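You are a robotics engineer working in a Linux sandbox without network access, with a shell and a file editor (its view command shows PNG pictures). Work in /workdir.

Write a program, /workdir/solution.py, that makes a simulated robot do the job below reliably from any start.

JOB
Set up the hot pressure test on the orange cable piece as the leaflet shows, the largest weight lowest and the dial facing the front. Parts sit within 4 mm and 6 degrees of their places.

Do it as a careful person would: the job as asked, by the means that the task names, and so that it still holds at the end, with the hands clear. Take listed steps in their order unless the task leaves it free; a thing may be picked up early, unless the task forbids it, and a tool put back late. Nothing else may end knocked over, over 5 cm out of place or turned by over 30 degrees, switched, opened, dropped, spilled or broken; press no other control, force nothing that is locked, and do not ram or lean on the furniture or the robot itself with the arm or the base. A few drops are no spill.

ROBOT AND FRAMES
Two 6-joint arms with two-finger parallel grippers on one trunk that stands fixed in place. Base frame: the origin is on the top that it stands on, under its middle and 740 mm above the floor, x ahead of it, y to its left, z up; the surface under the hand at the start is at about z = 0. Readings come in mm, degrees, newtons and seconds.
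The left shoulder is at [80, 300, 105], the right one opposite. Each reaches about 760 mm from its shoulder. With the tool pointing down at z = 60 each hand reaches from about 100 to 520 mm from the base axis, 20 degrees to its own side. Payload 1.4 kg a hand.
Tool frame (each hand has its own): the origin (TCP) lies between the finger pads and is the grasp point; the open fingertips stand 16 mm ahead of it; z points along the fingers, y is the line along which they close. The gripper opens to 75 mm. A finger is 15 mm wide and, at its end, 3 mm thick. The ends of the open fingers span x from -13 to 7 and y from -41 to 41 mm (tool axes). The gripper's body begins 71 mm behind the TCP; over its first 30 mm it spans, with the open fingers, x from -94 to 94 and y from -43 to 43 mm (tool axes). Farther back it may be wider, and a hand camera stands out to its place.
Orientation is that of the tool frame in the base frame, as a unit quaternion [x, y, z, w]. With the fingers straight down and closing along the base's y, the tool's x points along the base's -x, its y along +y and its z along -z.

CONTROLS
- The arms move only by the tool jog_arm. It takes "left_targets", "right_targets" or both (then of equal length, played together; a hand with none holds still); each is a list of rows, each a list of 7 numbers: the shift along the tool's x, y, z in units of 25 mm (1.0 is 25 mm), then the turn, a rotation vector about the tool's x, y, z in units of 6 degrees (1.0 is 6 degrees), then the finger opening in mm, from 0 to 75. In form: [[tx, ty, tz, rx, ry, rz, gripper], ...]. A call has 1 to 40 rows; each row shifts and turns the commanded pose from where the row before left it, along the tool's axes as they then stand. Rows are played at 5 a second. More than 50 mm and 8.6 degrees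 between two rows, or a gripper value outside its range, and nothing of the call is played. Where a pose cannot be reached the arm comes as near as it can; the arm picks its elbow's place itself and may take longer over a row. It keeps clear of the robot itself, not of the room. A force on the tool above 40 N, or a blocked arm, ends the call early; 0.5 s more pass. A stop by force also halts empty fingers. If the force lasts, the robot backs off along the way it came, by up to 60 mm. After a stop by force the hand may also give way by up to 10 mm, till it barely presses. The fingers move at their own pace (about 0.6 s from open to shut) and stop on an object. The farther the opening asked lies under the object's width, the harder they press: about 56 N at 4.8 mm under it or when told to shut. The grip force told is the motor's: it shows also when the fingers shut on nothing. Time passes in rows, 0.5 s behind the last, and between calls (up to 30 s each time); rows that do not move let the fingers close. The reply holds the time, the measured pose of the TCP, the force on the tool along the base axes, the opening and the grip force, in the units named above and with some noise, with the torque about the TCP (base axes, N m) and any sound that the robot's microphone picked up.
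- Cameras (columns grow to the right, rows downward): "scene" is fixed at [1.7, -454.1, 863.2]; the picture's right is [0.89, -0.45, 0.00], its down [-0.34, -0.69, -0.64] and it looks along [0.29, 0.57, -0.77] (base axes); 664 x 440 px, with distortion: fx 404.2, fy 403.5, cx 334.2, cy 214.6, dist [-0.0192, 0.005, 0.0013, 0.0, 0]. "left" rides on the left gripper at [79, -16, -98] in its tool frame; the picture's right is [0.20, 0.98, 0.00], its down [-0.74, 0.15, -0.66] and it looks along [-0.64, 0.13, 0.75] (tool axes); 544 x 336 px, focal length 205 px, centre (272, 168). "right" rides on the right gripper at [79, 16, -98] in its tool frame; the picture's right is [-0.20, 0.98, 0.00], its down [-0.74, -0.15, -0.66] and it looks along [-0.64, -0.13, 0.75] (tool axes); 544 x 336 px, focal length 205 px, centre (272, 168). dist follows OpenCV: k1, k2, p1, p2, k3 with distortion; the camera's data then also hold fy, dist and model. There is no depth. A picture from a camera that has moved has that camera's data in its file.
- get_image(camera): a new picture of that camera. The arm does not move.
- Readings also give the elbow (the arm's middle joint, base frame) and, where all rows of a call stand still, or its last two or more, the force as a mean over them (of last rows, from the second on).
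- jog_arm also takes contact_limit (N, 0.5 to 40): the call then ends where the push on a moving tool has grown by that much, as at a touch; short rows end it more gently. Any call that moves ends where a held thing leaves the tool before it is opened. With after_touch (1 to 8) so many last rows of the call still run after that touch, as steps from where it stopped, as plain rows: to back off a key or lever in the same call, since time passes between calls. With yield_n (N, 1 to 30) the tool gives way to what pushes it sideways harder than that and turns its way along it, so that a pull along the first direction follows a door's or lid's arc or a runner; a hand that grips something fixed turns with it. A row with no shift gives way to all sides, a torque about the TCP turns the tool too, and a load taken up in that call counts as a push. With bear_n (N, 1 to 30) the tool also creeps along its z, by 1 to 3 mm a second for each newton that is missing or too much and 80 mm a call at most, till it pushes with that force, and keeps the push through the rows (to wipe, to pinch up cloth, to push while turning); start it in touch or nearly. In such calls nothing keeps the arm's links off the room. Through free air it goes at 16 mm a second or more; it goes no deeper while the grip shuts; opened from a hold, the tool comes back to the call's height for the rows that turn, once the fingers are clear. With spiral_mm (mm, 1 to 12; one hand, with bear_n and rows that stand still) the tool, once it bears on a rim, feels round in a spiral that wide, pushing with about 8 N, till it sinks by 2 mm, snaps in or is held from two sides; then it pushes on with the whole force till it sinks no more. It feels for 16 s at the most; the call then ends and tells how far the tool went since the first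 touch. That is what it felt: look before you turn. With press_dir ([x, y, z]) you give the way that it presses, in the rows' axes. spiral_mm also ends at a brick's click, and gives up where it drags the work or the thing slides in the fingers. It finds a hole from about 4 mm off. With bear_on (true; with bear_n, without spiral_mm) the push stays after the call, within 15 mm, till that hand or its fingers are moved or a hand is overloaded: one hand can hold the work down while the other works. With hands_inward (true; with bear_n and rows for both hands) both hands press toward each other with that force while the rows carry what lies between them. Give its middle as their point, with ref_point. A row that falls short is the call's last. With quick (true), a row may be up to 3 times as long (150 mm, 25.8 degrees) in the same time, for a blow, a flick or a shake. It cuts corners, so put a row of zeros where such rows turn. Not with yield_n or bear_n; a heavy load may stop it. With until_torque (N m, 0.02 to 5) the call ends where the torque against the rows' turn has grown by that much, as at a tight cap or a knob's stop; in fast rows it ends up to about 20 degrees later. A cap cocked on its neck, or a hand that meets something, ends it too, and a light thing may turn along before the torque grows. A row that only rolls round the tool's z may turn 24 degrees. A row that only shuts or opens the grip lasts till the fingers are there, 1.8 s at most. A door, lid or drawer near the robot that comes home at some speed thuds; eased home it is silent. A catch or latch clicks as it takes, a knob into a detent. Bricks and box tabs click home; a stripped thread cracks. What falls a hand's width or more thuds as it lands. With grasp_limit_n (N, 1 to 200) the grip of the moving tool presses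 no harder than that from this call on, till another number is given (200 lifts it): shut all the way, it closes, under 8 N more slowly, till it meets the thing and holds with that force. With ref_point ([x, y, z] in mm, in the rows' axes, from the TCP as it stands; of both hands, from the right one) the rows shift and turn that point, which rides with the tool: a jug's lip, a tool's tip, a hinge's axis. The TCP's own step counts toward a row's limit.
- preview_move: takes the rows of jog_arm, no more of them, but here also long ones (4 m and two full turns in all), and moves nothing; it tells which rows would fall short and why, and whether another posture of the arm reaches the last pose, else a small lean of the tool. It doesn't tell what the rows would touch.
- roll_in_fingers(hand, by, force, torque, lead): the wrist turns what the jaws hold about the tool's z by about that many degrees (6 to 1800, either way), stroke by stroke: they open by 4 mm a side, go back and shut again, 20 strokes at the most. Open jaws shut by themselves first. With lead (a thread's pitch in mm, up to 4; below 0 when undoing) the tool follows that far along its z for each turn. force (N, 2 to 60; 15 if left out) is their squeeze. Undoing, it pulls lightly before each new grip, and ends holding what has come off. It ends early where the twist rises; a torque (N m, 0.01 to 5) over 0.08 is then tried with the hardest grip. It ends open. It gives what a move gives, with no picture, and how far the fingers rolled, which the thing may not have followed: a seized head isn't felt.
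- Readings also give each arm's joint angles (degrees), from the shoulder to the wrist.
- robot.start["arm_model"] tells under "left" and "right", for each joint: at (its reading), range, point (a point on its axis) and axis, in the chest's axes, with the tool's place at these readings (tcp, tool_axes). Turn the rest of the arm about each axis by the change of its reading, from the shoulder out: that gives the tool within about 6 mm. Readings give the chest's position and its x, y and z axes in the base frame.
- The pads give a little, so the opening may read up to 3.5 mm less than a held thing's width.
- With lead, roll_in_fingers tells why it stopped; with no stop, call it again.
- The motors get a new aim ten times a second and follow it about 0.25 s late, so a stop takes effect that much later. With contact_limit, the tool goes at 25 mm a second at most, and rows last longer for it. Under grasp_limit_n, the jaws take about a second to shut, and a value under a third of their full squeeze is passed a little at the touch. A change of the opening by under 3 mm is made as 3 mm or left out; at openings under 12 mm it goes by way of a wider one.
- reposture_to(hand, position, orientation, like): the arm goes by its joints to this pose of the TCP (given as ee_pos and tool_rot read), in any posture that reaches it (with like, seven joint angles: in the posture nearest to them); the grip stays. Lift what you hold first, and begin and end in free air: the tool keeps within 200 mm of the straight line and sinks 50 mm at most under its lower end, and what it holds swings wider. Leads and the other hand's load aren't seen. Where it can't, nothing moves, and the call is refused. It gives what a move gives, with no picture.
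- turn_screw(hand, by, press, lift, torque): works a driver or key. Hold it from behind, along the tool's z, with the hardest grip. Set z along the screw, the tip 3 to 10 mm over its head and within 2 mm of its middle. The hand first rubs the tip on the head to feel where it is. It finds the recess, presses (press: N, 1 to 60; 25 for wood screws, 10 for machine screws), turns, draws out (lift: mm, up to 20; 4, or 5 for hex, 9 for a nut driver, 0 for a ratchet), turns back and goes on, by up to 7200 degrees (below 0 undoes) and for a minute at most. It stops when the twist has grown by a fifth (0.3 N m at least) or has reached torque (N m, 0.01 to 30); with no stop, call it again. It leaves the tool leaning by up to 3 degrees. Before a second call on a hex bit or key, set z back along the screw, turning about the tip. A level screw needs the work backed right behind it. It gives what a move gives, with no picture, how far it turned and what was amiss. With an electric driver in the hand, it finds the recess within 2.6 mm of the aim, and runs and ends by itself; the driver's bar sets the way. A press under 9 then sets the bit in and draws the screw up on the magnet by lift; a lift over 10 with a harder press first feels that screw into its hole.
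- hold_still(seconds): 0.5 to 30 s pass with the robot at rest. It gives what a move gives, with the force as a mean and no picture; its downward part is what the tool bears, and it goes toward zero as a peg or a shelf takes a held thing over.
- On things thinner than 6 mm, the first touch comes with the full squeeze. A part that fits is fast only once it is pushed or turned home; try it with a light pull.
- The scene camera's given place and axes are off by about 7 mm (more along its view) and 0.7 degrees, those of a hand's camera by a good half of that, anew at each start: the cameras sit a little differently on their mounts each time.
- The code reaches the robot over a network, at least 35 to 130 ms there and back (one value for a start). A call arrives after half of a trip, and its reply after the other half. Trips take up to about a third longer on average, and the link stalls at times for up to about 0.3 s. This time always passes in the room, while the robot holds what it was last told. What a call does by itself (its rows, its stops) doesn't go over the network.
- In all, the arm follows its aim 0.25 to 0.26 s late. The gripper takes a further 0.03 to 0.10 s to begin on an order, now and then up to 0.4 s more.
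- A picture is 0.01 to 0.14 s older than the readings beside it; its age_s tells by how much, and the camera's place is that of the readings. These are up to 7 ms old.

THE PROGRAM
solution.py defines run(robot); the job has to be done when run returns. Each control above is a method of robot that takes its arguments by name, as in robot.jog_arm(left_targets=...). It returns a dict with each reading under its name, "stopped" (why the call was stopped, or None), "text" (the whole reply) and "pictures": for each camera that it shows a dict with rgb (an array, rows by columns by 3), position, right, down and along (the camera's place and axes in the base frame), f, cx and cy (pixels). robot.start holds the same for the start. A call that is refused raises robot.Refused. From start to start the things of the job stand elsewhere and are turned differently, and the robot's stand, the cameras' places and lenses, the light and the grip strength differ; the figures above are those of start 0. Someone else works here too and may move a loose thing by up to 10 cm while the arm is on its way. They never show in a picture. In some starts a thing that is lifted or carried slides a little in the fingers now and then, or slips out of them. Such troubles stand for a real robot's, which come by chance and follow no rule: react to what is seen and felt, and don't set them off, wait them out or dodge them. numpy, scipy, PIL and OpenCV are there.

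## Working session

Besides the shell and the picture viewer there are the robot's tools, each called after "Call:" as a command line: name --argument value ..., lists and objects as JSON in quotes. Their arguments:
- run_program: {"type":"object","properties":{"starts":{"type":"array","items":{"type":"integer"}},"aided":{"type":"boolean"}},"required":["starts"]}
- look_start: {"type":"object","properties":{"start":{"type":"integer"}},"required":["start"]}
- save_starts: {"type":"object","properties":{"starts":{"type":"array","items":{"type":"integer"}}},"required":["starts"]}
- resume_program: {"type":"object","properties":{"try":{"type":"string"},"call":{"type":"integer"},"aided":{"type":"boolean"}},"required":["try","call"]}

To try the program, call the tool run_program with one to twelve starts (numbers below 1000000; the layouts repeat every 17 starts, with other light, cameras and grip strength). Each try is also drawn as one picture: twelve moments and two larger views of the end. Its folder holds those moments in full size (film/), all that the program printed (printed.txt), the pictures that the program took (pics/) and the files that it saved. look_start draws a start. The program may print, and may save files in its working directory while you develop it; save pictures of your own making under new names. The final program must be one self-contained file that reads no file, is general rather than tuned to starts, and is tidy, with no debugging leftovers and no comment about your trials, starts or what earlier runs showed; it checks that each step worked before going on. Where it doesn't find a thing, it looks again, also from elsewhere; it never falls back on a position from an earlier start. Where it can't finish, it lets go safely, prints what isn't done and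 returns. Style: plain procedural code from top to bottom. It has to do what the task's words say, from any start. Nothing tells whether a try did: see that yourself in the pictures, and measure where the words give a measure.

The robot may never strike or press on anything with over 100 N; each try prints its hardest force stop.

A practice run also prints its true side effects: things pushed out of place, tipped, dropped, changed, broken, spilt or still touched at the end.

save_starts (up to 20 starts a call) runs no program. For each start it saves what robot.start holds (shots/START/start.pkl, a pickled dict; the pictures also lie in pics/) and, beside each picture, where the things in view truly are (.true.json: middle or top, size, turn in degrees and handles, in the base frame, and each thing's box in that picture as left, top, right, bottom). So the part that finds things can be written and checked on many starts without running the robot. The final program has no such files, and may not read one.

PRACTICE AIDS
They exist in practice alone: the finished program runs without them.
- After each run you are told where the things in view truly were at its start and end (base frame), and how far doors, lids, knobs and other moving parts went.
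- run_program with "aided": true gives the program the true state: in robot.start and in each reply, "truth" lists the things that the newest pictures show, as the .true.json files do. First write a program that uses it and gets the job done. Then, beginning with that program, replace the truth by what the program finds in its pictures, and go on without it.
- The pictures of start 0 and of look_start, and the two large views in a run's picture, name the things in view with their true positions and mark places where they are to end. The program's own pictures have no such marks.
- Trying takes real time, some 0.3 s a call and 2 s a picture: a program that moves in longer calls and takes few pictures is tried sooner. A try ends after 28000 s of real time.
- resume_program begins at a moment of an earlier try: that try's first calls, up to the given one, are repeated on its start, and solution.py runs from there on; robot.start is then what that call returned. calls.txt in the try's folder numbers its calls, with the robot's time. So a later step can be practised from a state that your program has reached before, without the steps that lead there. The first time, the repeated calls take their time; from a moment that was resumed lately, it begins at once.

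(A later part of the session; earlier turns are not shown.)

```bash
cd /workdir && cat src/b_see.py
```

```text
# ---------------------------------------------------------------- pictures

def ramp(values, zero, one):
    return np.clip((values - zero) / (one - zero), 0, 1)


def project(hand, points):
    focal, cx, cy = ARMS[hand]['lens']
    return points[..., :2] / np.maximum(points[..., 2:], 1) * focal + [cx, cy]


def rays_through(hand, pixels):
    focal, cx, cy = ARMS[hand]['lens']
    return np.concatenate([(pixels - [cx, cy]) / focal, np.ones(pixels.shape[:-1] + (1,))], -1)


def on_level(hand, pixels, height):
    """Where the rays through these pixels meet a level plane, and how far they go to it."""
    camera = camera_of(hand)
    rays = unit(rays_through(hand, pixels)) @ camera[:3, :3].T
    way = (height - camera[2, 3]) / np.minimum(rays[..., 2], -1e-3)
    return camera[:3, 3] + way[..., None] * rays, np.abs(way)


def develop(hand, rgb):
    """A picture with maps of how well each pixel suits each colour, white-balanced on the green top."""
    soft = cv2.GaussianBlur(rgb.astype(np.float32), (0, 0), 0.6) + 1
    pixels = np.dstack(np.meshgrid(np.arange(0, rgb.shape[1], 4), np.arange(0, rgb.shape[0], 4)))
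    sample = soft[::4, ::4]
    green = (sample[..., 1] > np.maximum(1.04 * sample[..., 2], sample[..., 0])) & (sample[..., 1] > 55)
    green &= (on_level(hand, pixels, 0)[1] < 600) & (sample[..., 2] > 0.6 * sample[..., 1])
    if green.sum() > 200:
        ARMS[hand]['top colour'] = np.median(sample[green], 0)
    balanced = soft * np.float32([115, 145, 120] / ARMS[hand].get('top colour', np.array([115, 145, 120])))
    hue, saturation, value = cv2.split(cv2.cvtColor(balanced, cv2.COLOR_RGB2HSV))
    hue = (hue + 30) % 360 - 30
    vivid = ramp(saturation, 0.22, 0.36) * ramp(saturation * value, 7, 16)

    def band(a, b, c, d):
        return vivid * np.minimum(ramp(hue, a, b), ramp(hue, d, c))

    maps = np.zeros((ROBOT + 1,) + hue.shape, np.float32)
    tint = np.log(balanced / np.float32([115, 145, 120]))
    off = np.hypot(tint[..., 0] - tint[..., 1], tint[..., 2] - tint[..., 1])
    maps[TABLE] = ramp(off, 0.2, 0.09) * ramp(value, 70, 100)
    maps[BLUE] = band(175, 195, 235, 250)
    maps[RED] = band(-25, -15, 7, 12)
    maps[ORANGE] = band(4, 9, 21, 26)
    maps[WOOD] = np.maximum(band(19, 24, 33, 38), band(19, 24, 50, 65) * ramp(value, 130, 100))
    maps[BRASS] = band(30, 36, 66, 85)
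    maps[STEEL] = np.clip(1 - maps[TABLE] - np.maximum(maps[BLUE], band(-25, -15, 66, 85)), 0, 1)
    maps[PALE] = maps[STEEL] * ramp(value, 75, 110)
    maps[DARK] = ramp(value, 90, 55)
    return dict(hand=hand, soft=soft * np.float32(145 / np.median(soft[..., 1].max(1))), maps=maps)


def in_picture(picture, pixels, border=3):
    height, width = picture['soft'].shape[:2]
    return ((pixels > border) & (pixels < [width - 1 - border, height - 1 - border])).all(-1)


def suits(picture, colour, pixels):
    _, height, width = picture['maps'].shape
    at = np.rint(pixels).astype(int)
    return picture['maps'][colour, at[..., 1].clip(0, height - 1), at[..., 0].clip(0, width - 1)]


def scenery(hand, names):
    """What the camera has before it: shape, pose in the camera, and the margin that it hides."""
    back = inverse(camera_of(hand))
    other = 'left' if hand == 'right' else 'right'
    scene = [(hand_shape(ARMS[h]['gap']), back @ pose_of(h), margin) for h, margin in ((hand, 1.5), (other, 10))]
    return scene + [(FRAMEWORK + arm_shape(other), back, 8)] + [
        (SHAPES[name], back @ pose_of(name), -0.3) for name in names]


def cast(scene, rays):
    """How far along each ray the first solid lies, and its colour."""
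    nearest, colours = np.full(len(rays), np.inf), np.full(len(rays), TABLE)
    slopes = rays[:, :2] / rays[:, 2:]
    for shape, pose, grow in scene:
        eye, local = inverse(pose)[:3, 3], rays @ pose[:3, :3]
        for solid in shape:
            ends = carry(pose, solid['corners'])
            span = ends[:, :2] / np.maximum(ends[:, 2:], 1)
            if (ends[:, 2].max() < 0 or (span.min(0) > slopes.max(0) + 0.05).any()
                    or (span.max(0) < slopes.min(0) - 0.05).any()):
                continue
            t = entry(solid, eye, local, grow)
            colours[t < nearest] = solid['colour']
            nearest = np.minimum(nearest, t)
    return nearest, colours


def covered(picture, names):
    """Mask of the pixels that the robot and these things take up."""
    hand = picture['hand']
    height, width = picture['soft'].shape[:2]
    if 'robot' not in picture:
        pixels = np.dstack(np.meshgrid(np.arange(1.5, width, 4), np.arange(1.5, height, 4)))
        hit = np.isfinite(cast(scenery(hand, []), rays_through(hand, pixels.reshape(-1, 2)))[0])
        picture['robot'] = cv2.resize(np.uint8(hit.reshape(pixels.shape[:2])), (width, height))
    mask = picture['robot'].copy()
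    for shape, pose, _ in scenery(hand, names)[3:]:
        for ends in (carry(pose, solid['corners']) for solid in shape):
            if ends[:, 2].min() > 5:
                cv2.fillConvexPoly(mask, cv2.convexHull(np.rint(project(hand, ends)).astype(np.int32)), 1)
    return cv2.dilate(mask, np.ones((5, 5), np.uint8)) > 0


def contour(picture, shape, pose, scene):
    """The visible outline: points, normals in the picture, the colours due on both sides, and the solids."""
    hand = picture['hand']
    spacing = max(np.linalg.norm(pose[:3, 3]), 100) / ARMS[hand]['lens'][0] * 2.5
    points, directions, solids = outline(shape, inverse(pose)[:3, 3], spacing)
    seen = carry(pose, points)
    pixels = project(hand, seen)
    along = project(hand, seen + 0.1 * directions @ pose[:3, :3].T) - pixels
    normals = unit(along)[:, ::-1] * [1, -1]
    keep = np.flatnonzero((seen[:, 2] > 25) & in_picture(picture, pixels) & (np.hypot(*along.T) * seen[:, 2] > 4))
    sides = np.zeros((2, 0), int)
    if len(keep):
        rays = np.vstack([rays_through(hand, pixels[keep] + side * normals[keep]) * seen[keep, 2:]
                          for side in (0, -1.5, 1.5)])
        nearest, colours = (a.reshape(3, -1) for a in cast(scene + [(shape, pose, -0.3)], rays))
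        clear = (nearest[0] > 1) & ((nearest[1:] > 1) | (colours[1:] != ROBOT)).all(0)
        keep, sides = keep[clear], colours[1:, clear]
    return points[keep], normals[keep], sides, solids[keep]


def find_edges(picture, pixels, normals, sides, reach):
    """Look along each normal for the edge: its offset in pixels and how convincing it is."""
    pitch = max(0.5, reach / 10)
    offsets = np.arange(-round(reach / pitch) - 5, round(reach / pitch) + 6) * pitch
    line = pixels[:, None] + offsets[:, None] * normals[:, None]
    profile = 0
    for aside in (-0.8, 0, 0.8):
        at = np.float32(line + aside * normals[:, None, ::-1] * [1, -1])
        profile = profile + cv2.remap(picture['soft'], at[..., 0], at[..., 1], cv2.INTER_CUBIC,
                                      borderMode=cv2.BORDER_REPLICATE) / 3
    change = profile[:, 2:] - profile[:, :-2]
    grey = change.mean(2, keepdims=True)
    strength = np.sqrt(np.sum((change - 0.65 * grey) ** 2, 2))
    before, here, after = strength[:, 3:-5], strength[:, 4:-4], strength[:, 5:-3]
    lean = suits(picture, sides[0][:, None], line) - suits(picture, sides[1][:, None], line)
    count = here.shape[1]
    split = sum(lean[:, 5 - k:5 - k + count] - lean[:, 5 + k:5 + k + count] for k in (2, 3, 4)) / 3
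    plain = (sides[0] == sides[1])[:, None]
    benefit = np.where((sides == STEEL).any(0), 0.55, 0.25)[:, None]
    merit = here / (here + 4) * np.where(plain, 0.5 * (reach < 5), np.clip(benefit + split, 0.05, 1))
    merit = merit * (here >= before) * (here >= after) * in_picture(picture, line[:, 5:-5], 1)
    best = np.arange(len(pixels)), (merit * np.exp(-(offsets[5:-5] / reach) ** 2)).argmax(1)
    fine = (before - after)[best] / np.minimum((before - 2 * here + after)[best], -1e-6)
    return offsets[5:-5][best[1]] + pitch / 2 * fine.clip(-1, 1), merit[best]


def pixel_slopes(hand, seen, normals, origin):
    """How far points move along their normals for each entry of a step about origin."""
    push = np.c_[normals, -np.sum(normals * seen[:, :2], 1) / seen[:, 2]] * ARMS[hand]['lens'][0] / seen[:, 2:]
    return np.c_[push, np.radians(np.cross(seen - origin, push))]


def fit(picture, shape, start, prior, scene, widest=20):
    """Fit a shape's pose in the camera to the picture's edges, from start with covariance prior."""
    hand, pose, reach = picture['hand'], start, None
    firmness = np.linalg.inv(prior + 1e-6 * np.eye(6))
    for attempt in range(12):
        if attempt % 3 == 0:
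            points, normals, sides, solids = contour(picture, shape, pose, scene)
        if len(points) < 12:
            return dict(count=0, score=0, pose=pose)
        seen = carry(pose, points)
        slopes = pixel_slopes(hand, seen, normals, pose[:3, 3])
        if reach is None:
            reach = np.clip(3 * np.sqrt(np.sum(slopes @ prior * slopes, 1).max()), 3, widest)
        offsets, merit = find_edges(picture, project(hand, seen), normals, sides, max(reach, 2))
        noise, step, gone = max(reach / 4, 0.4), np.zeros(6), step_between(start, pose)
        for _ in range(3):
            weights = merit ** 2 / (noise ** 2 + (offsets - slopes @ step) ** 2) / 2
            information, pull = slopes.T * weights @ slopes, slopes.T * weights @ offsets
            step = np.linalg.solve(information + firmness, pull - firmness @ gone)
        pose = moved(pose, step)
        if reach < 1.3:
            break
        reach *= 0.85 if np.abs(slopes @ step).max() > reach / 2 else 0.6
    telling = (sides[0] != sides[1]) & (sides != MIRROR).all(0)
    match = ramp(merit * ramp(np.abs(offsets - slopes @ step), 1.5, 0.6), 0.15, 0.45)[telling]
    shares = np.bincount(solids[telling])[solids[telling]] ** -0.5
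    return dict(pose=pose, information=information, pull=pull + information @ gone, count=len(match),
                score=match @ shares / (shares.sum() + 0.1), misfit=gone @ firmness @ gone)


def calibrate_seat(picture):
    """Learn where the camera sits from the outlines of the open fingers."""
    hand = picture['hand']
    strokes = [([6.4, 2.6, 17], [6.5, 7.4, -10.7], 6), ([6.5, 7.4, -10.7], [6.6, 22.5, -47.5], 14),
               ([-46, 0, -46], [-7.5, 0, 14], 14), ([6, -0.1, 16], [6.4, 2.6, 17], 1)]
    points, directions = [], []
    for side in (-1, 1):
        for a, b, count in strokes:
            a, b = ((np.array(p) + [0, ARMS[hand]['gap'] / 2, 0]) * [1, side, 1] for p in (a, b))
            points.append(a + np.outer((np.arange(count) + 1) / (count + 1), b - a))
            directions.append(np.tile(side * unit(b - a), (count, 1)))
    points, directions = np.vstack(points), np.vstack(directions)
    start, by_state = linearised(lambda state: inverse(camera_seat(hand, state)))
    prior, pose, grey = by_state @ COVARIANCE @ by_state.T, start, picture['soft'].mean(2)
    firmness = np.linalg.inv(prior)
    for reach in (16, 12, 8, 5, 3, 2, 2):
        seen = carry(pose, points)
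        pixels = project(hand, seen)
        normals = unit(project(hand, seen + 0.1 * directions @ pose[:3, :3].T) - pixels)[:, ::-1] * [-1, 1]
        slopes = pixel_slopes(hand, seen, normals, pose[:3, 3])
        reach = min(reach, 2 + 3 * np.sqrt(np.sum(slopes @ prior * slopes, 1).max()))
        along = np.arange(-reach - 1, reach + 1.1, 0.5)
        at = np.float32(pixels[:, None] + along[:, None] * normals[:, None])
        profile = cv2.remap(grey, at[..., 0], at[..., 1], cv2.INTER_CUBIC)
        rise = profile[:, 2:] - profile[:, :-2]
        before, here, after = rise[:, :-2], rise[:, 1:-1], rise[:, 2:]
        merit = np.maximum(here, 0) * (here >= before) * (here >= after) / (profile[:, :-4] + 20)
        best = np.arange(len(points)), merit.argmax(1)
        fine = (before - after)[best] / np.minimum((before - 2 * here + after)[best], -1e-6)
        offsets, step, gone = along[2:-2][best[1]] + fine.clip(-1, 1) / 4, np.zeros(6), step_between(start, pose)
        for _ in range(4):
            weights = ramp(merit[best], 0.05, 0.3) / ((reach / 5) ** 2 + (offsets - slopes @ step) ** 2) / 2
            information, pull = slopes.T * weights @ slopes, slopes.T * weights @ offsets
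            step = np.linalg.solve(information + firmness, pull - firmness @ gone)
        pose = moved(pose, step)
    if np.mean(np.abs(offsets - slopes @ step) < 0.6) > 0.6:
        absorb(by_state, information, pull + information @ gone, np.diag([.15, .15, .4, .1, .1, .1]) ** 2)


# ---------------------------------------------------------------- finding things

# How each thing may lie on the top, the colour to look for, and a point of it that has this colour.
UPRIGHT = np.eye(4)
LIES = {
    'base': [UPRIGHT], 'holder': [UPRIGHT], 'rest': [UPRIGHT],
    'bridge': [UPRIGHT, shift(z=12) @ turn('x', 90), shift(z=22) @ turn('x', 180)],
    'cable': [shift(z=31), shift(z=11)],
    'yoke': [UPRIGHT, shift(z=3) @ turn('x', 18), shift(z=12) @ turn('x', 90)],
    'gauge': [shift(z=10) @ turn('x', -90), shift(z=10) @ turn('x', 90)],
}
LIES.update({name: [UPRIGHT] for name in WEIGHTS})
LIES.update({name: [shift(z=6) @ turn('x', 90)] for name in RODS})
MARKS = {BLUE: ['base'], WOOD: ['holder', 'rest'], RED: ['bridge'], ORANGE: ['cable'],
         BRASS: ['yoke', *WEIGHTS], PALE: ['gauge'], STEEL: RODS}
LABEL = np.array([[x, y, 12] for x in (-72, -62, -52, -42, -32) for y in (-43, -31)], float)
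GRID = np.dstack(np.meshgrid(np.arange(-500, 1000, 10), np.arange(-1100, 1100, 10), [0], indexing='ij'))
ROOM = {key: np.zeros(GRID.shape[:2]) for key in ('looks', 'green', 'height')}


def lying_spread(name):
    if name == 'yoke':
        return [40, 40, 4, 10, 10, 30]
    if name == 'cable':
        return [40, 40, 3, 1.5, 1.5, 30]
    if name in ('base', 'holder', 'rest'):
        return [40, 40, 0.3, 0.2, 0.2, 30]
    return [40, 40, 0.6, 0.8, 0.8, 30]


def filling(shape):
    """Points spread through each sizeable solid of a shape, with their colours."""
    random = np.random.default_rng(0)
    points, colours = [], []
    for solid in shape:
        ends = solid['corners']
        inside = random.uniform(ends.min(0), ends.max(0), (200, 3))
        inside = inside[distance(solid, inside) < -0.8][:int(np.ptp(ends, axis=0).max() / 4) + 5]
        points += list(inside)
        colours += [solid['colour']] * len(inside)
    return np.array(points), np.array(colours)


FILLING = {name: filling(shape) for name, shape in SHAPES.items()}


def trust_floor(name, pose):
    """The least error of one picture's fit: larger along the view and for rough things."""
    sight, far = unit(pose[:3, 3]), np.linalg.norm(pose[:3, 3])
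    floor = np.diag([(0.1 + far / 1500) ** 2] * 3 + [(0.2 + far / 1000) ** 2] * 3)
    floor[:3, :3] += np.outer(sight, sight) * (far * far / 2500 / np.ptp(corners(SHAPES[name]), axis=0).max() * 3) ** 2
    return floor * (4 if name in ('holder', 'rest', 'cable') else 1)


def expected_view(hand, name):
    return linearised(lambda state: inverse(camera_of(hand, state)) @ pose_of(name, state))


def present():
    return [name for name in NAMES if name in THINGS and not THINGS[name]['lost']]


def track(picture, name):
    """Fit a known thing where it is expected and learn from it. True, False, or None if it is not in view."""
    hand = picture['hand']
    start, slopes = expected_view(hand, name)
    far = np.linalg.norm(start[:3, 3])
    if far > 620:
        return None
    prior = slopes @ COVARIANCE @ slopes.T + trust_floor(name, start)
    result = fit(picture, SHAPES[name], start, prior, scenery(hand, [n for n in present() if n != name]))
    picture['fits'][name] = result
    vague = np.trace(prior[:3, :3]) > (far / 25) ** 2
    if result['count'] < (45 if vague else 15):
        return None
    if result['score'] < (0.65 if vague else 0.5) or result['misfit'] > 40:
        return False if result['count'] > 25 else None
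    absorb(slopes, result['information'], result['pull'], trust_floor(name, start))
    return True


def guesses(picture, name, colour, pixels, taken):
    """The likeliest poses on the top of a thing that shows as this patch of colour."""
    hand, random = picture['hand'], np.random.default_rng(0)
    back = inverse(camera_of(hand))
    points, colours = FILLING[name]
    marked = points[np.isin(colours, (colour, MIRROR))]
    found = []
    for odd, lie in enumerate(LIES[name][:1 if name in ('bridge', 'cable') and not ROOM.get('dropped') else None]):
        poses = turn('z', random.uniform(0, 360, 1500)) @ lie
        anchors = carry(poses, random.choice(marked, 1500)[:, None])[:, 0]
        poses = frame(on_level(hand, random.choice(pixels, 1500), anchors[:, 2])[0] - anchors) @ poses
        for spread in (1, 0.4, 0):
            at = project(hand, carry(back @ poses, points))
            known = in_picture(picture, at, 0)
            index = np.rint(np.where(known[..., None], at, 0)).astype(int)
            known &= ~taken[index[..., 1], index[..., 0]]
            agree = np.maximum(suits(picture, np.where(colours == MIRROR, STEEL, colours), at), suits(picture, colour, at))
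            scores = np.where(known, agree, 0.6).mean(1)
            poses = poses[np.argsort(-scores)[:40]]
            if spread:
                poses = moved(np.repeat(poses, 12, 0), random.normal(size=(480, 6)) * [5, 5, 0, 0, 0, 8] * spread)
        middles = carry(poses, points).mean(1)
        apart = np.abs(step_between(poses[0], poses)[:, 5]) + np.linalg.norm(middles - middles[0], axis=1) > 25
        if scores.max() > 0.55:
            found += [(pose, odd > 0) for pose in [poses[0], *poses[apart][:int(name not in WEIGHTS)]]]
    return found


def try_poses(picture, name, poses):
    """Fits of a thing from these first poses, with their merit. What is partly hidden counts for less."""
    hand = picture['hand']
    scene, axes = scenery(hand, present()), np.kron(np.eye(2), camera_of(hand)[:3, :3].T)
    results = []
    for pose, odd in poses:
        start, slopes = linearised(lambda state: inverse(camera_of(hand, state)) @ pose)
        prior = slopes @ COVARIANCE @ slopes.T + axes @ np.diag(np.square(lying_spread(name))) @ axes.T
        result = fit(picture, SHAPES[name], start, prior, scene, 9)
        seen = carry(result['pose'], FILLING[name][0])
        shown = np.mean(in_picture(picture, project(hand, seen)) & (cast(scene, seen)[0] > 1))
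        shortfall = max(0, (0.9 if name in ('gauge', 'cable', *RODS) else 0.6) - shown)
        merit = result['score'] - 3 / (result['count'] + 5) - 2 * shortfall - 0.04 * odd
        results.append(dict(result, name=name, first=pose, merit=merit))
    return results


def adopt(picture, result):
    """Enter a newly found thing, at the place of its fit."""
    name, first, hand = result['name'], result['first'], picture['hand']
    if name in THINGS and name in ('base', 'holder') and (pose_of(name)[:3, 0] @ first[:3, 0]) < 0:
        first, result['pose'] = first @ turn('z', 180), result['pose'] @ turn('z', 180)
    put(name, None, first, lying_spread(name))
    start, slopes = expected_view(hand, name)
    absorb(slopes, result['information'], result['information'] @ step_between(start, result['pose']),
           trust_floor(name, start))
    picture['fits'][name] = result
    picture['seen'][name] = True


def search(picture):
    """Look for the things that are not accounted for among the unexplained patches of colour."""
    hand = picture['hand']
    green = np.uint8(picture['maps'][TABLE] > 0.5)
    islands = cv2.morphologyEx(cv2.morphologyEx(green, cv2.MORPH_OPEN, np.ones((5, 5))), cv2.MORPH_CLOSE,
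                               cv2.getStructuringElement(cv2.MORPH_ELLIPSE, (91, 91))) > 0
    for colour, names in MARKS.items():
        if set(names) <= set(present()) or (colour == STEEL and not ROOM.get('dropped')):
            continue
        taken = covered(picture, present())
        patches = (picture['maps'][colour] > 0.5) & ~taken & (islands | (colour not in (PALE, STEEL)))
        patches = cv2.morphologyEx(np.uint8(patches), cv2.MORPH_OPEN, np.ones((3, 3)))
        _, labels, stats, centres = cv2.connectedComponentsWithStats(patches)
        for k in np.argsort(-stats[1:, 4])[:14] + 1:
            patch = (labels == k) & ~taken
            spot, way = on_level(hand, centres[k], 10)
            area = patch.sum() * (way / ARMS[hand]['lens'][0]) ** 2
            ring = (cv2.dilate(np.uint8(patch), np.ones((13, 13))) > 0) & ~patch & ~taken
            if (way > 560 or patch.sum() < 25 or not 120 < area < (60000 if colour in (BLUE, WOOD) else 9000)
                    or np.hypot(spot[0] - 60, abs(spot[1]) - 300) > 720 or green[ring].sum() < 0.15 * ring.sum()):
                continue
            pixels = np.argwhere(patch)[:, ::-1].astype(float)
            results = [result for name in names if name not in present()
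                       for result in try_poses(picture, name, guesses(picture, name, colour, pixels, taken))]
            best = max(results, key=lambda result: result['merit'], default=None)
            if best:
                picture['tried'].append(best)
            if best and best['merit'] > 0.62 and best['misfit'] < 20:
                adopt(picture, best)
                taken = covered(picture, present())


def search_holder(picture):
    """Look for the rods in the holder's holes, whichever way round it stands."""
    if not picture['seen'].get('holder'):
        return
    missing = [name for name in RODS if name not in THINGS or (THINGS[name]['lost'] and THINGS[name]['on'] == 'holder')]
    if not missing:
        return
    hand, spread = picture['hand'], [1, 1, 0.5, 1.2, 1.2, 1]
    scene = scenery(hand, present())
    holes = {'outer rod': -60, 'inner rod': -10}
    options = []
    for way in (1, -1):
        seats = {name: shift(way * holes[name], 0, 6) for name in missing}
        results = []
        for name, seat in seats.items():
            start, slopes = linearised(lambda state: inverse(camera_of(hand, state)) @ pose_of('holder', state) @ seat)
            results.append(fit(picture, ROD, start, slopes @ COVARIANCE @ slopes.T + np.diag([2.] * 6), scene, 5))
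        options.append((min(result['score'] * (result['count'] > 25) for result in results), seats))
    (worse, _), (better, seats) = sorted(options, key=lambda option: option[0])
    if better > 0.5 and better > worse + 0.15:
        for name, seat in seats.items():
            put(name, 'holder', seat, spread)
            picture['seen'][name] = track(picture, name)


def read_label(picture):
    """Add up the evidence on which side of the base its yellow label is."""
    hand = picture['hand']
    scene = scenery(hand, present())
    for way in (1, -1):
        seen = carry(inverse(camera_of(hand)) @ pose_of('base'), LABEL * [way, way, 1])
        pixels = project(hand, seen)
        clear = in_picture(picture, pixels) & (cast(scene, seen)[0] > 1)
        ROOM['front'] = ROOM.get('front', 0) + way * np.sum(
            clear * (suits(picture, BRASS, pixels) - suits(picture, BLUE, pixels)))


def map_room(picture):
    """Where the top never shows green, something tall may stand: keep off it, the more the deeper in."""
    hand = picture['hand']
    seen = carry(inverse(camera_of(hand)), GRID)
    pixels = project(hand, seen)
    valid = (seen[..., 2] > 30) & (np.linalg.norm(seen, axis=2) < 800) & in_picture(picture, pixels)
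    index = np.rint(pixels[valid]).astype(int)
    valid[valid] = ~covered(picture, list(THINGS))[index[:, 1], index[:, 0]]
    ROOM['looks'] += valid
    ROOM['green'] += valid & (suits(picture, TABLE, pixels) > 0.6)
    free = ROOM['green'] > 0.25 * ROOM['looks']
    for name in THINGS:
        free |= np.min([distance(solid, carry(inverse(pose_of(name)), GRID)) for solid in SHAPES[name]], 0) < 30
    blocked = cv2.morphologyEx(np.uint8((ROOM['looks'] > 0) & ~free), cv2.MORPH_CLOSE, np.ones((3, 3)))
    blocked = cv2.morphologyEx(blocked, cv2.MORPH_OPEN, np.ones((9, 9)))
    ROOM['height'] = np.minimum(22 * distance_transform_edt(blocked), 300)


def interpret(hand, rgb):
    """Learn all that a picture of this hand tells. Gives, for each thing in view, whether it was where expected."""
    picture = dict(develop(hand, rgb), seen={}, fits={}, tried=[])
    arm = ARMS[hand]
    if arm['gap'] > 70 and arm.get('calibrations', 0) < 5:
        arm['calibrations'] = arm.get('calibrations', 0) + 1
        calibrate_seat(picture)
    COVARIANCE[SLOT[hand], SLOT[hand]] += np.diag(np.r_[0.01 * ARM_SPREAD[:18], 0.3 * ARM_SPREAD[WANDER], [0] * 6] ** 2)
    seen = picture['seen']
    for name in [name for name in NAMES if name in THINGS] * 2:
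        seen[name] = seen.get(name) or track(picture, name)
    for name in seen:
        if seen[name] is not None:
            THINGS[name]['lost'] = not seen[name]
    search(picture)
    search_holder(picture)
    if picture['seen'].get('base'):
        read_label(picture)
    map_room(picture)
    return picture
```

```bash
cd /workdir && cat ed.py dev.py mont.py t9.sh t9.py t11.py
```

```text
import glob
def rep(old,new,count=1):
    hit=[f for f in glob.glob('/workdir/src/?_*.py') if old in open(f).read()]
    assert len(hit)==1,(len(hit),old[:70])
    s=open(hit[0]).read();assert count==0 or s.count(old)==count,(s.count(old),old[:70]);open(hit[0],'w').write(s.replace(old,new))
def func(name,new):
    import re
    for f in glob.glob('/workdir/src/?_*.py'):
        s=open(f).read();m=re.search(r'^def '+name+r'\(.*?(?=\n\n\n|\n*\Z)',s,re.S|re.M)
        if m: open(f,'w').write(s[:m.start()]+new.strip('\n')+s[m.end():] if new.strip() else s[:m.start()]+s[m.end():].lstrip('\n'));return
    raise KeyError(name)
import sys,pickle,time,types,glob,os
import numpy as np,cv2
from mont import *
np.set_printoptions(precision=2,suppress=True,linewidth=170)
def fresh(parts='ab'):
    m=types.ModuleType('S');src=''.join(open(f).read() for f in sorted(glob.glob('/workdir/src/?_*.py')) if os.path.basename(f)[0] in parts)
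    open('/tmp/S.py','w').write(src);exec(compile(src,'/tmp/S.py','exec'),m.__dict__);return m
TN={'base':'pressure rig base','holder':'drilled plywood holder','rest':'plywood yoke rest','bridge':'gauge bridge','cable':'cable test piece','yoke':'load yoke','large weight':'large ring weight','medium weight':'medium ring weight','small weight':'small ring weight','gauge':'dent gauge','outer rod':'guide rod','inner rod':'guide rod'}
def err(S,name,truth):
    T=S.pose_of(name);e=S.corners(S.SHAPES[name]);c=S.carry(T,[(e.min(0)+e.max(0))/2])[0]
    ts=[t for t in truth if t['name']==TN[name]]
    if not ts: return None
    t=min(ts,key=lambda t:np.linalg.norm(c-t['centre']));yaw=np.degrees(np.arctan2(T[1,0],T[0,0]))
    dy=0 if 'weight' in name or 'rod' in name else (yaw-t['yaw']+90)%180-90
    return np.r_[c-t['centre']+[0,0,11*(name=='rest')],dy,np.degrees(np.arccos(abs(T[2,2])))-t['tilt']]
def draw(S,pic,rgb,s=2,names=None):
    im=cv2.resize(np.ascontiguousarray(rgb[...,::-1]),None,fx=s,fy=s,interpolation=cv2.INTER_CUBIC);h=pic['hand'];txt=[]
    def one(n,T,col,label):
        P,_,sd,_=S.contour(pic,S.SHAPES[n],T,S.scenery(h,[o for o in S.THINGS if o!=n and not S.THINGS[o]['lost']]));uv=S.project(h,S.carry(T,P))
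        for u in uv: cv2.circle(im,tuple(((u+.5)*s*16-8).round().astype(int)),int(5*s),col,-1,cv2.LINE_AA,4)
        if len(uv): txt.append((label,uv.mean(0)*s,col))
    for n in S.THINGS:
        if names and n not in names: continue
        f=pic['fits'].get(n,{});ok=pic['seen'].get(n)
        one(n,S.inverse(S.camera_of(h))@S.pose_of(n),(255,0,255) if ok else (255,255,0) if ok is None else (0,0,255),'%s %.2f/%d'%(n[:3],f.get('score',0),f.get('count',0)))
    for r in pic.get('tried',[]):
        if r['count'] and pic['fits'].get(r['name']) is not r: one(r['name'],r['pose'],(0,255,255),'?%s %.2f'%(r['name'][:3],r['merit']))
    im=np.ascontiguousarray(im[::-1,::-1])
    for l,u,col in txt: cv2.putText(im,l,(int(im.shape[1]-u[0])-30,int(im.shape[0]-u[1])-22),0,.42,col,1,cv2.LINE_AA)
    return im
import cv2,numpy as np,sys
def mont(ims,cols,path,labels=None):
    h=max(i.shape[0] for i in ims);w=max(i.shape[1] for i in ims)
    rows=(len(ims)+cols-1)//cols
    M=np.zeros((rows*h,cols*w,3),np.uint8)
    for k,i in enumerate(ims):
        r,c=divmod(k,cols);M[r*h:r*h+i.shape[0],c*w:c*w+i.shape[1]]=i
        if labels: cv2.putText(M,str(labels[k]),(c*w+4,r*h+16),0,0.55,(0,255,255),2)
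    cv2.imwrite(path,M)
import pickle
def load(run):
    L=pickle.load(open(f'runs/{run}/log.pkl','rb'));out=[]
    for t,r in L[1:]:
        for c,p in r['pictures'].items(): out.append((t,c,p,r))
    return L[0][1],out
def up(p): return np.ascontiguousarray(p['rgb'][::-1,::-1,::-1])
export OMP_NUM_THREADS=1; python t9.py 1,2,3,4,5 > /tmp/o1 & python t9.py 6,11,13,14,15 > /tmp/o2; wait; cat /tmp/o1 /tmp/o2
from dev import *
for s in sys.argv[1].split(','):
    S=fresh();st,L=load(f'008_start{s}');S.set_up(st);truth=list(st['truth']);ims=[];t0=time.time()
    for t,c,p,r in L: truth+=r.get('truth',[])
    for t,c,p,r in L:
        if c=='scene': continue
        S.take_readings(r);pic=S.interpret(c,p['rgb'])
        if len(sys.argv)>2: ims.append(draw(S,pic,p['rgb'],1.5))
    print('start',s,'%.0fs'%(time.time()-t0),'front %.0f'%S.ROOM.get('front',0),'seat',S.MEAN[24:27],S.MEAN[54:57],'missing',[n for n in S.NAMES if n not in S.THINGS],'lost',[n for n in S.THINGS if S.THINGS[n]['lost']])
    E={n:err(S,n,truth) for n in S.THINGS};m=np.median(list(E.values()),0);print('   ',m.round(),[(n,(e-m).round()) for n,e in E.items() if np.abs(e-m)[2:].max()>2.5 or np.abs(e-m).max()>12])
    if ims: mont([ims[int(k)] for k in sys.argv[2].split(',')],2,'v/a.png')
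from dev import *
ims=[]
for a in sys.argv[1:]:
    s,ks=a.split(':');ks=[int(k) for k in ks.split(',')]
    S=fresh();st,L=load(f'008_start{s}');S.set_up(st);L=[l for l in L if l[1]!='scene']
    for k,(t,c,p,r) in enumerate(L[:max(ks)+1]):
        S.take_readings(r);pic=S.interpret(c,p['rgb'])
        if k in ks:
            m=pic['maps'];V=(np.einsum('chw,ck->hwk',m[[0,1,2,3,4,5,7]],np.array([[0,120,0],[255,0,0],[0,0,255],[0,100,255],[0,200,200],[60,0,120],[200,200,200]])).clip(0,255)*np.where(S.covered(pic,[]),.4,1)[...,None]).astype(np.uint8)
            ims+=[draw(S,pic,p['rgb'],1.3),cv2.resize(V[::-1,::-1],None,fx=1.3,fy=1.3)]
mont(ims,2,'v/a.png')
```

```bash
cd /workdir && cat lib0.py lib1.py e1.py; ls runs; cat shots/0/pics/000_scene.true.json | head -c 3500; ls shots/0 shots/0/pics
```

```text
import numpy as np, cv2, pickle, time
from scipy.spatial.transform import Rotation as Rot
from scipy.optimize import least_squares
np.set_printoptions(precision=2,suppress=True,linewidth=160)
def rv(v): return Rot.from_rotvec(v).as_matrix()
def Rz(d): return rv([0,0,np.radians(d)])
def Ry(d): return rv([0,np.radians(d),0])
def Rx(d): return rv([np.radians(d),0,0])
DOWN=np.diag([-1.,1,-1])
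def pose(r,h): return np.array(r[h+'_ee_pos'],float),Rot.from_quat(r[h+'_tool_rot']).as_matrix()
def fk(M,q):
    R=np.eye(3);t=np.zeros(3)
    for i in range(7):
        if i==2: continue
        a=np.array(M['axis'][i]);a=a/np.linalg.norm(a);p=np.array(M['point'][i])
        Ri=rv(a*np.radians(q[i]-M['at'][i]))
        t=t+R@(p-Ri@p);R=R@Ri
    return R@np.array(M['tcp'])+t+[0,0,105],R@np.array(M['tool_axes']).T
LOG=[]
def keep(tag,r):
    LOG.append((tag,r))
def dump():
    pickle.dump(LOG,open('log.pkl','wb'))
R0=np.array([[0,0,1.],[0,1,0],[-1,0,0]])
SIDE={'left':1,'right':-1}
LO=np.array([-148,-88,2,-88,-88,-118.]);HI=np.array([148,118,175,88,88,118.])
def joints(r,h):
    a=r[h+'_joint angles'];s=SIDE[h]
    return np.array([-s*a[0],a[1],a[3],a[4],s*(a[5]-90),-s*a[6]])
def chain(h,q):
    A=Rz(q[0]);o=np.array([60,300.*SIDE[h],0])
    sh=o+A@[20,0,105];B=A@Ry(q[1]);el=sh+B@[0,0,264]
    C=B@Ry(q[2]-90);wr=el+C@[245,0,60];D=C@Ry(q[3]);w=wr+D@[74,0,0]
    R=D@Rz(q[4])@Rx(q[5])@R0
    return w+R@[44,0,166.3],R,(sh,el,wr,w)
def ik(h,p,R):
    w=np.asarray(p)-R@[44,0,166.3]-[60,300*SIDE[h],0]
    psi=np.degrees(np.arctan2(w[1],w[0]));L=Rz(-psi)@R;z=L[:,2]
    phi=np.degrees(np.arcsin(np.clip(z[1],-1,1)));th=np.degrees(np.arctan2(-z[2],z[0]))
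    X=(Ry(th)@Rz(phi)).T@L@R0.T;rho=np.degrees(np.arctan2(X[2,1],X[1,1]))
    a=np.hypot(w[0],w[1])-20-74*np.cos(np.radians(th));b=w[2]-105+74*np.sin(np.radians(th))
    l1,l2=264,np.hypot(245,60);d=np.hypot(a,b);c=(d*d-l1*l1-l2*l2)/(2*l1*l2)
    if abs(c)>1: return None
    e=np.arccos(c);q2=np.degrees(np.arctan2(a,b)-np.arctan2(l2*np.sin(e),l1+l2*np.cos(e)))
    q4=np.degrees(e+np.arctan2(60,245))
    return np.array([psi,q2,q4,th+90-q2-q4,phi,rho])
def margin(h,p,R):
    q=ik(h,p,R)
    return -99 if q is None else min((q-LO).min(),(HI-q).min())
class Arm: pass
CMD={};GRIP={'left':75,'right':75}
def rows_to(h,poses,grip=None):
    rows=[];p,R=CMD[h]
    for p1,R1 in poses:
        rows.append([*(R.T@(p1-p)/25),*(np.degrees(Rot.from_matrix(R.T@R1).as_rotvec())/6),GRIP[h] if grip is None else grip]);p,R=p1,R1
    return [[float(x) for x in r] for r in rows]
def line(h,p1,R1,step=30,turn=7):
    p,R=CMD[h];p1=np.array(p1,float);w=Rot.from_matrix(R.T@R1).as_rotvec()
    n=int(max(np.linalg.norm(p1-p)/step,np.degrees(np.linalg.norm(w))/turn))+1
    return [(p+(p1-p)*k/n,R@rv(w*k/n)) for k in range(1,n+1)]
def play(robot,h,poses,grip=None,**kw):
    for i in range(0,len(poses),40):
        part=poses[i:i+40]
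        r=robot.jog_arm(**{h+'_targets':rows_to(h,part,grip)},**kw)
        CMD[h]=part[-1]
        if r['stopped']: print('STOP',r['text']);CMD[h]=pose(r,h);break
    if grip is not None: GRIP[h]=grip
    return r
def tool(az,tilt): return Rz(az)@Ry(-tilt)@DOWN
def jpath(h,p1,R1,step=6):
    q0=ik(h,*CMD[h]);q1=ik(h,p1,R1)
    n=int(max(np.abs(q1-q0).max()/step*1.0,1))
    while True:
        P=[chain(h,q0+(q1-q0)*k/n)[:2] for k in range(n+1)]
        if max(np.linalg.norm(a[0]-b[0]) for a,b in zip(P,P[1:]))<35 and max(Rot.from_matrix(a[1].T@b[1]).magnitude() for a,b in zip(P,P[1:]))<np.radians(8): return P[1:]
        n+=1
def shot(robot,h,tag,r=None,cam=None):
    if r is None: r=robot.hold_still(seconds=0.5)
    g=robot.get_image(camera=cam or h)
    d=dict(r);d.update(g);d['cmd']=dict(CMD);keep(tag,d);return d
def rise(robot,h):
    p,R=CMD[h];az=np.degrees(np.arctan2(p[1]-300*SIDE[h],p[0]-60));P=[]
    for z in np.arange(p[2]+8,232,8):
        for t in range(40):
            R1=Rz(az)@Ry(-t)@Rz(-az)@R
            if margin(h,[p[0],p[1],z],R1)>1.5: break
        P.append((np.array([p[0],p[1],z]),R1))
    return play(robot,h,P)
def polar(h,az,r,z,tilt): return np.array([60,300*SIDE[h],z])+Rz(az)@[r,0,0],tool(az,tilt)
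def run(robot):
    s=robot.start; keep('start',s)
    for h in SIDE: CMD[h]=pose(s,h)
    for h in SIDE: rise(robot,h)
    def to(h,P,g=None): return play(robot,h,jpath(h,*P)+[P],g)
    for h in SIDE: to(h,polar(h,0,230,225,20))
    to('left',(np.array([240,115,300.]),tool(-70,80)))
    for roll,g in ((0,75),(-100,75),(-50,75),(-50,0),(40,75),(40,0),(100,75)):
        R=tool(45,25)@Rz(roll);c=np.array([290,-60,290.]);p=c+R@[44,0,80]
        print(roll,ik('right',p,R))
        r=to('right',(p,R),g);r=robot.hold_still(seconds=1)
        shot(robot,'left',f'{roll} {g}',r)
    to('left',polar('left',0,230,225,20));to('right',polar('right',20,300,150,20),75)
    h='right';q0=ik(h,*CMD[h]);D=[]
    seq=[2,1,0]+list(np.arange(-.15,-1.5,-.15))+list(np.arange(-1.2,1.5,.15))+[-2,2,-1.5,1.5,-1,1,-.8,.8,-.6,.6,-.4,.4,0]+list(np.arange(.5,5,.5))+list(np.arange(4,-1,-1))
    for d in seq:
        q=q0+d;r=play(robot,h,line(h,*chain(h,q)[:2]));D.append((q,ik(h,*pose(r,h)),r[h+'_wrist_force']))
    pickle.dump(D,open('fr.pkl','wb'))
    dump()
002_start1
003_start3
004_start3
005_start0
006_start15
007_start15
008_start1
008_start11
008_start13
008_start14
008_start15
008_start2
008_start3
008_start4
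008_start5
008_start6
009_start0
010_start0
{"time_s": 0.0, "things": [{"name": "guide rod", "centre": [388.0, 454.0, 83.0], "size": [12.0, 12.0, 153.0], "yaw": -104.0, "tilt": 0, "foot_top_z": [6.0, 159.0], "box": [312, 106, 316, 138]}, {"name": "guide rod", "centre": [376.0, 406.0, 83.0], "size": [12.0, 12.0, 153.0], "yaw": -104.0, "tilt": 0, "foot_top_z": [6.0, 159.0], "box": [315, 117, 320, 149]}, {"name": "cable test piece", "centre": [412.0, -302.0, 31.0], "size": [100.0, 22.0, 22.0], "yaw": -7.0, "tilt": 0, "foot_top_z": [20.0, 42.0], "box": [452, 337, 499, 362]}, {"name": "load yoke", "centre": [469.0, 67.0, 37.0], "size": [132.0, 24.0, 75.0], "yaw": 174.0, "tilt": 0, "foot_top_z": [0.0, 75.0], "box": [380, 206, 426, 233]}, {"name": "large ring weight", "centre": [165.0, -126.0, 6.0], "size": [52.0, 52.0, 12.0], "yaw": -69.0, "tilt": 0, "foot_top_z": [0.0, 12.0], "box": [322, 321, 345, 345]}, {"name": "medium ring weight", "centre": [286.0, -73.0, 5.0], "size": [42.0, 42.0, 9.0], "yaw": -113.0, "tilt": 0, "foot_top_z": [0.0, 9.0], "box": [360, 284, 378, 301]}, {"name": "small ring weight", "centre": [140.0, -208.0, 4.0], "size": [32.0, 32.0, 8.0], "yaw": -76.0, "tilt": 0, "foot_top_z": [0.0, 8.0], "box": [333, 363, 347, 380]}, {"name": "gauge bridge", "centre": [153.0, 290.0, 11.0], "size": [140.0, 24.0, 22.0], "yaw": -78.0, "tilt": 0, "foot_top_z": [0.0, 22.0], "box": [247, 190, 281, 225]}, {"name": "dent gauge", "centre": [394.0, 265.0, 10.0], "size": [53.0, 20.0, 108.0], "yaw": -35.0, "tilt": 90, "foot_top_z": [0.0, 20.0], "box": [336, 171, 355, 198]}, {"name": "drilled plywood holder", "centre": [373.0, 396.0, 24.0], "size": [180.0, 70.0, 48.0], "yaw": -104.0, "tilt": 0, "foot_top_z": [0.0, 48.0], "box": [303, 129, 336, 183]}, {"name": "plywood yoke rest", "centre":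 [423.0, -215.0, 17.0], "size": [230.0, 80.0, 34.0], "yaw": -97.0, "tilt": 0, "foot_top_z": [0.0, 34.0], "box": [425, 300, 496, 373]}, {"name": "pressure rig base", "centre": [300.0, 80.0, 22.0], "size": [170.0, 100.0, 43.0], "yaw": -90.0, "tilt": 0, "foot_top_z": [0.0, 43.0], "box": [314, 212, 377, 275]}, {"name": "leaflet", "centre": [669.0, 93.0, 133.0], "size": [420.0, 193.0, 265.0], "yaw": -92.0, "tilt": 0, "foot_top_z": [0.0, 265.0], "box": [391, 72, 563, 262]}]}shots/0:
pics
start.pkl

shots/0/pics:
000_left.json
000_left.png
000_left.true.json
000_right.json
000_right.png
000_right.true.json
000_scene.json
000_scene.png
000_scene.true.json
```

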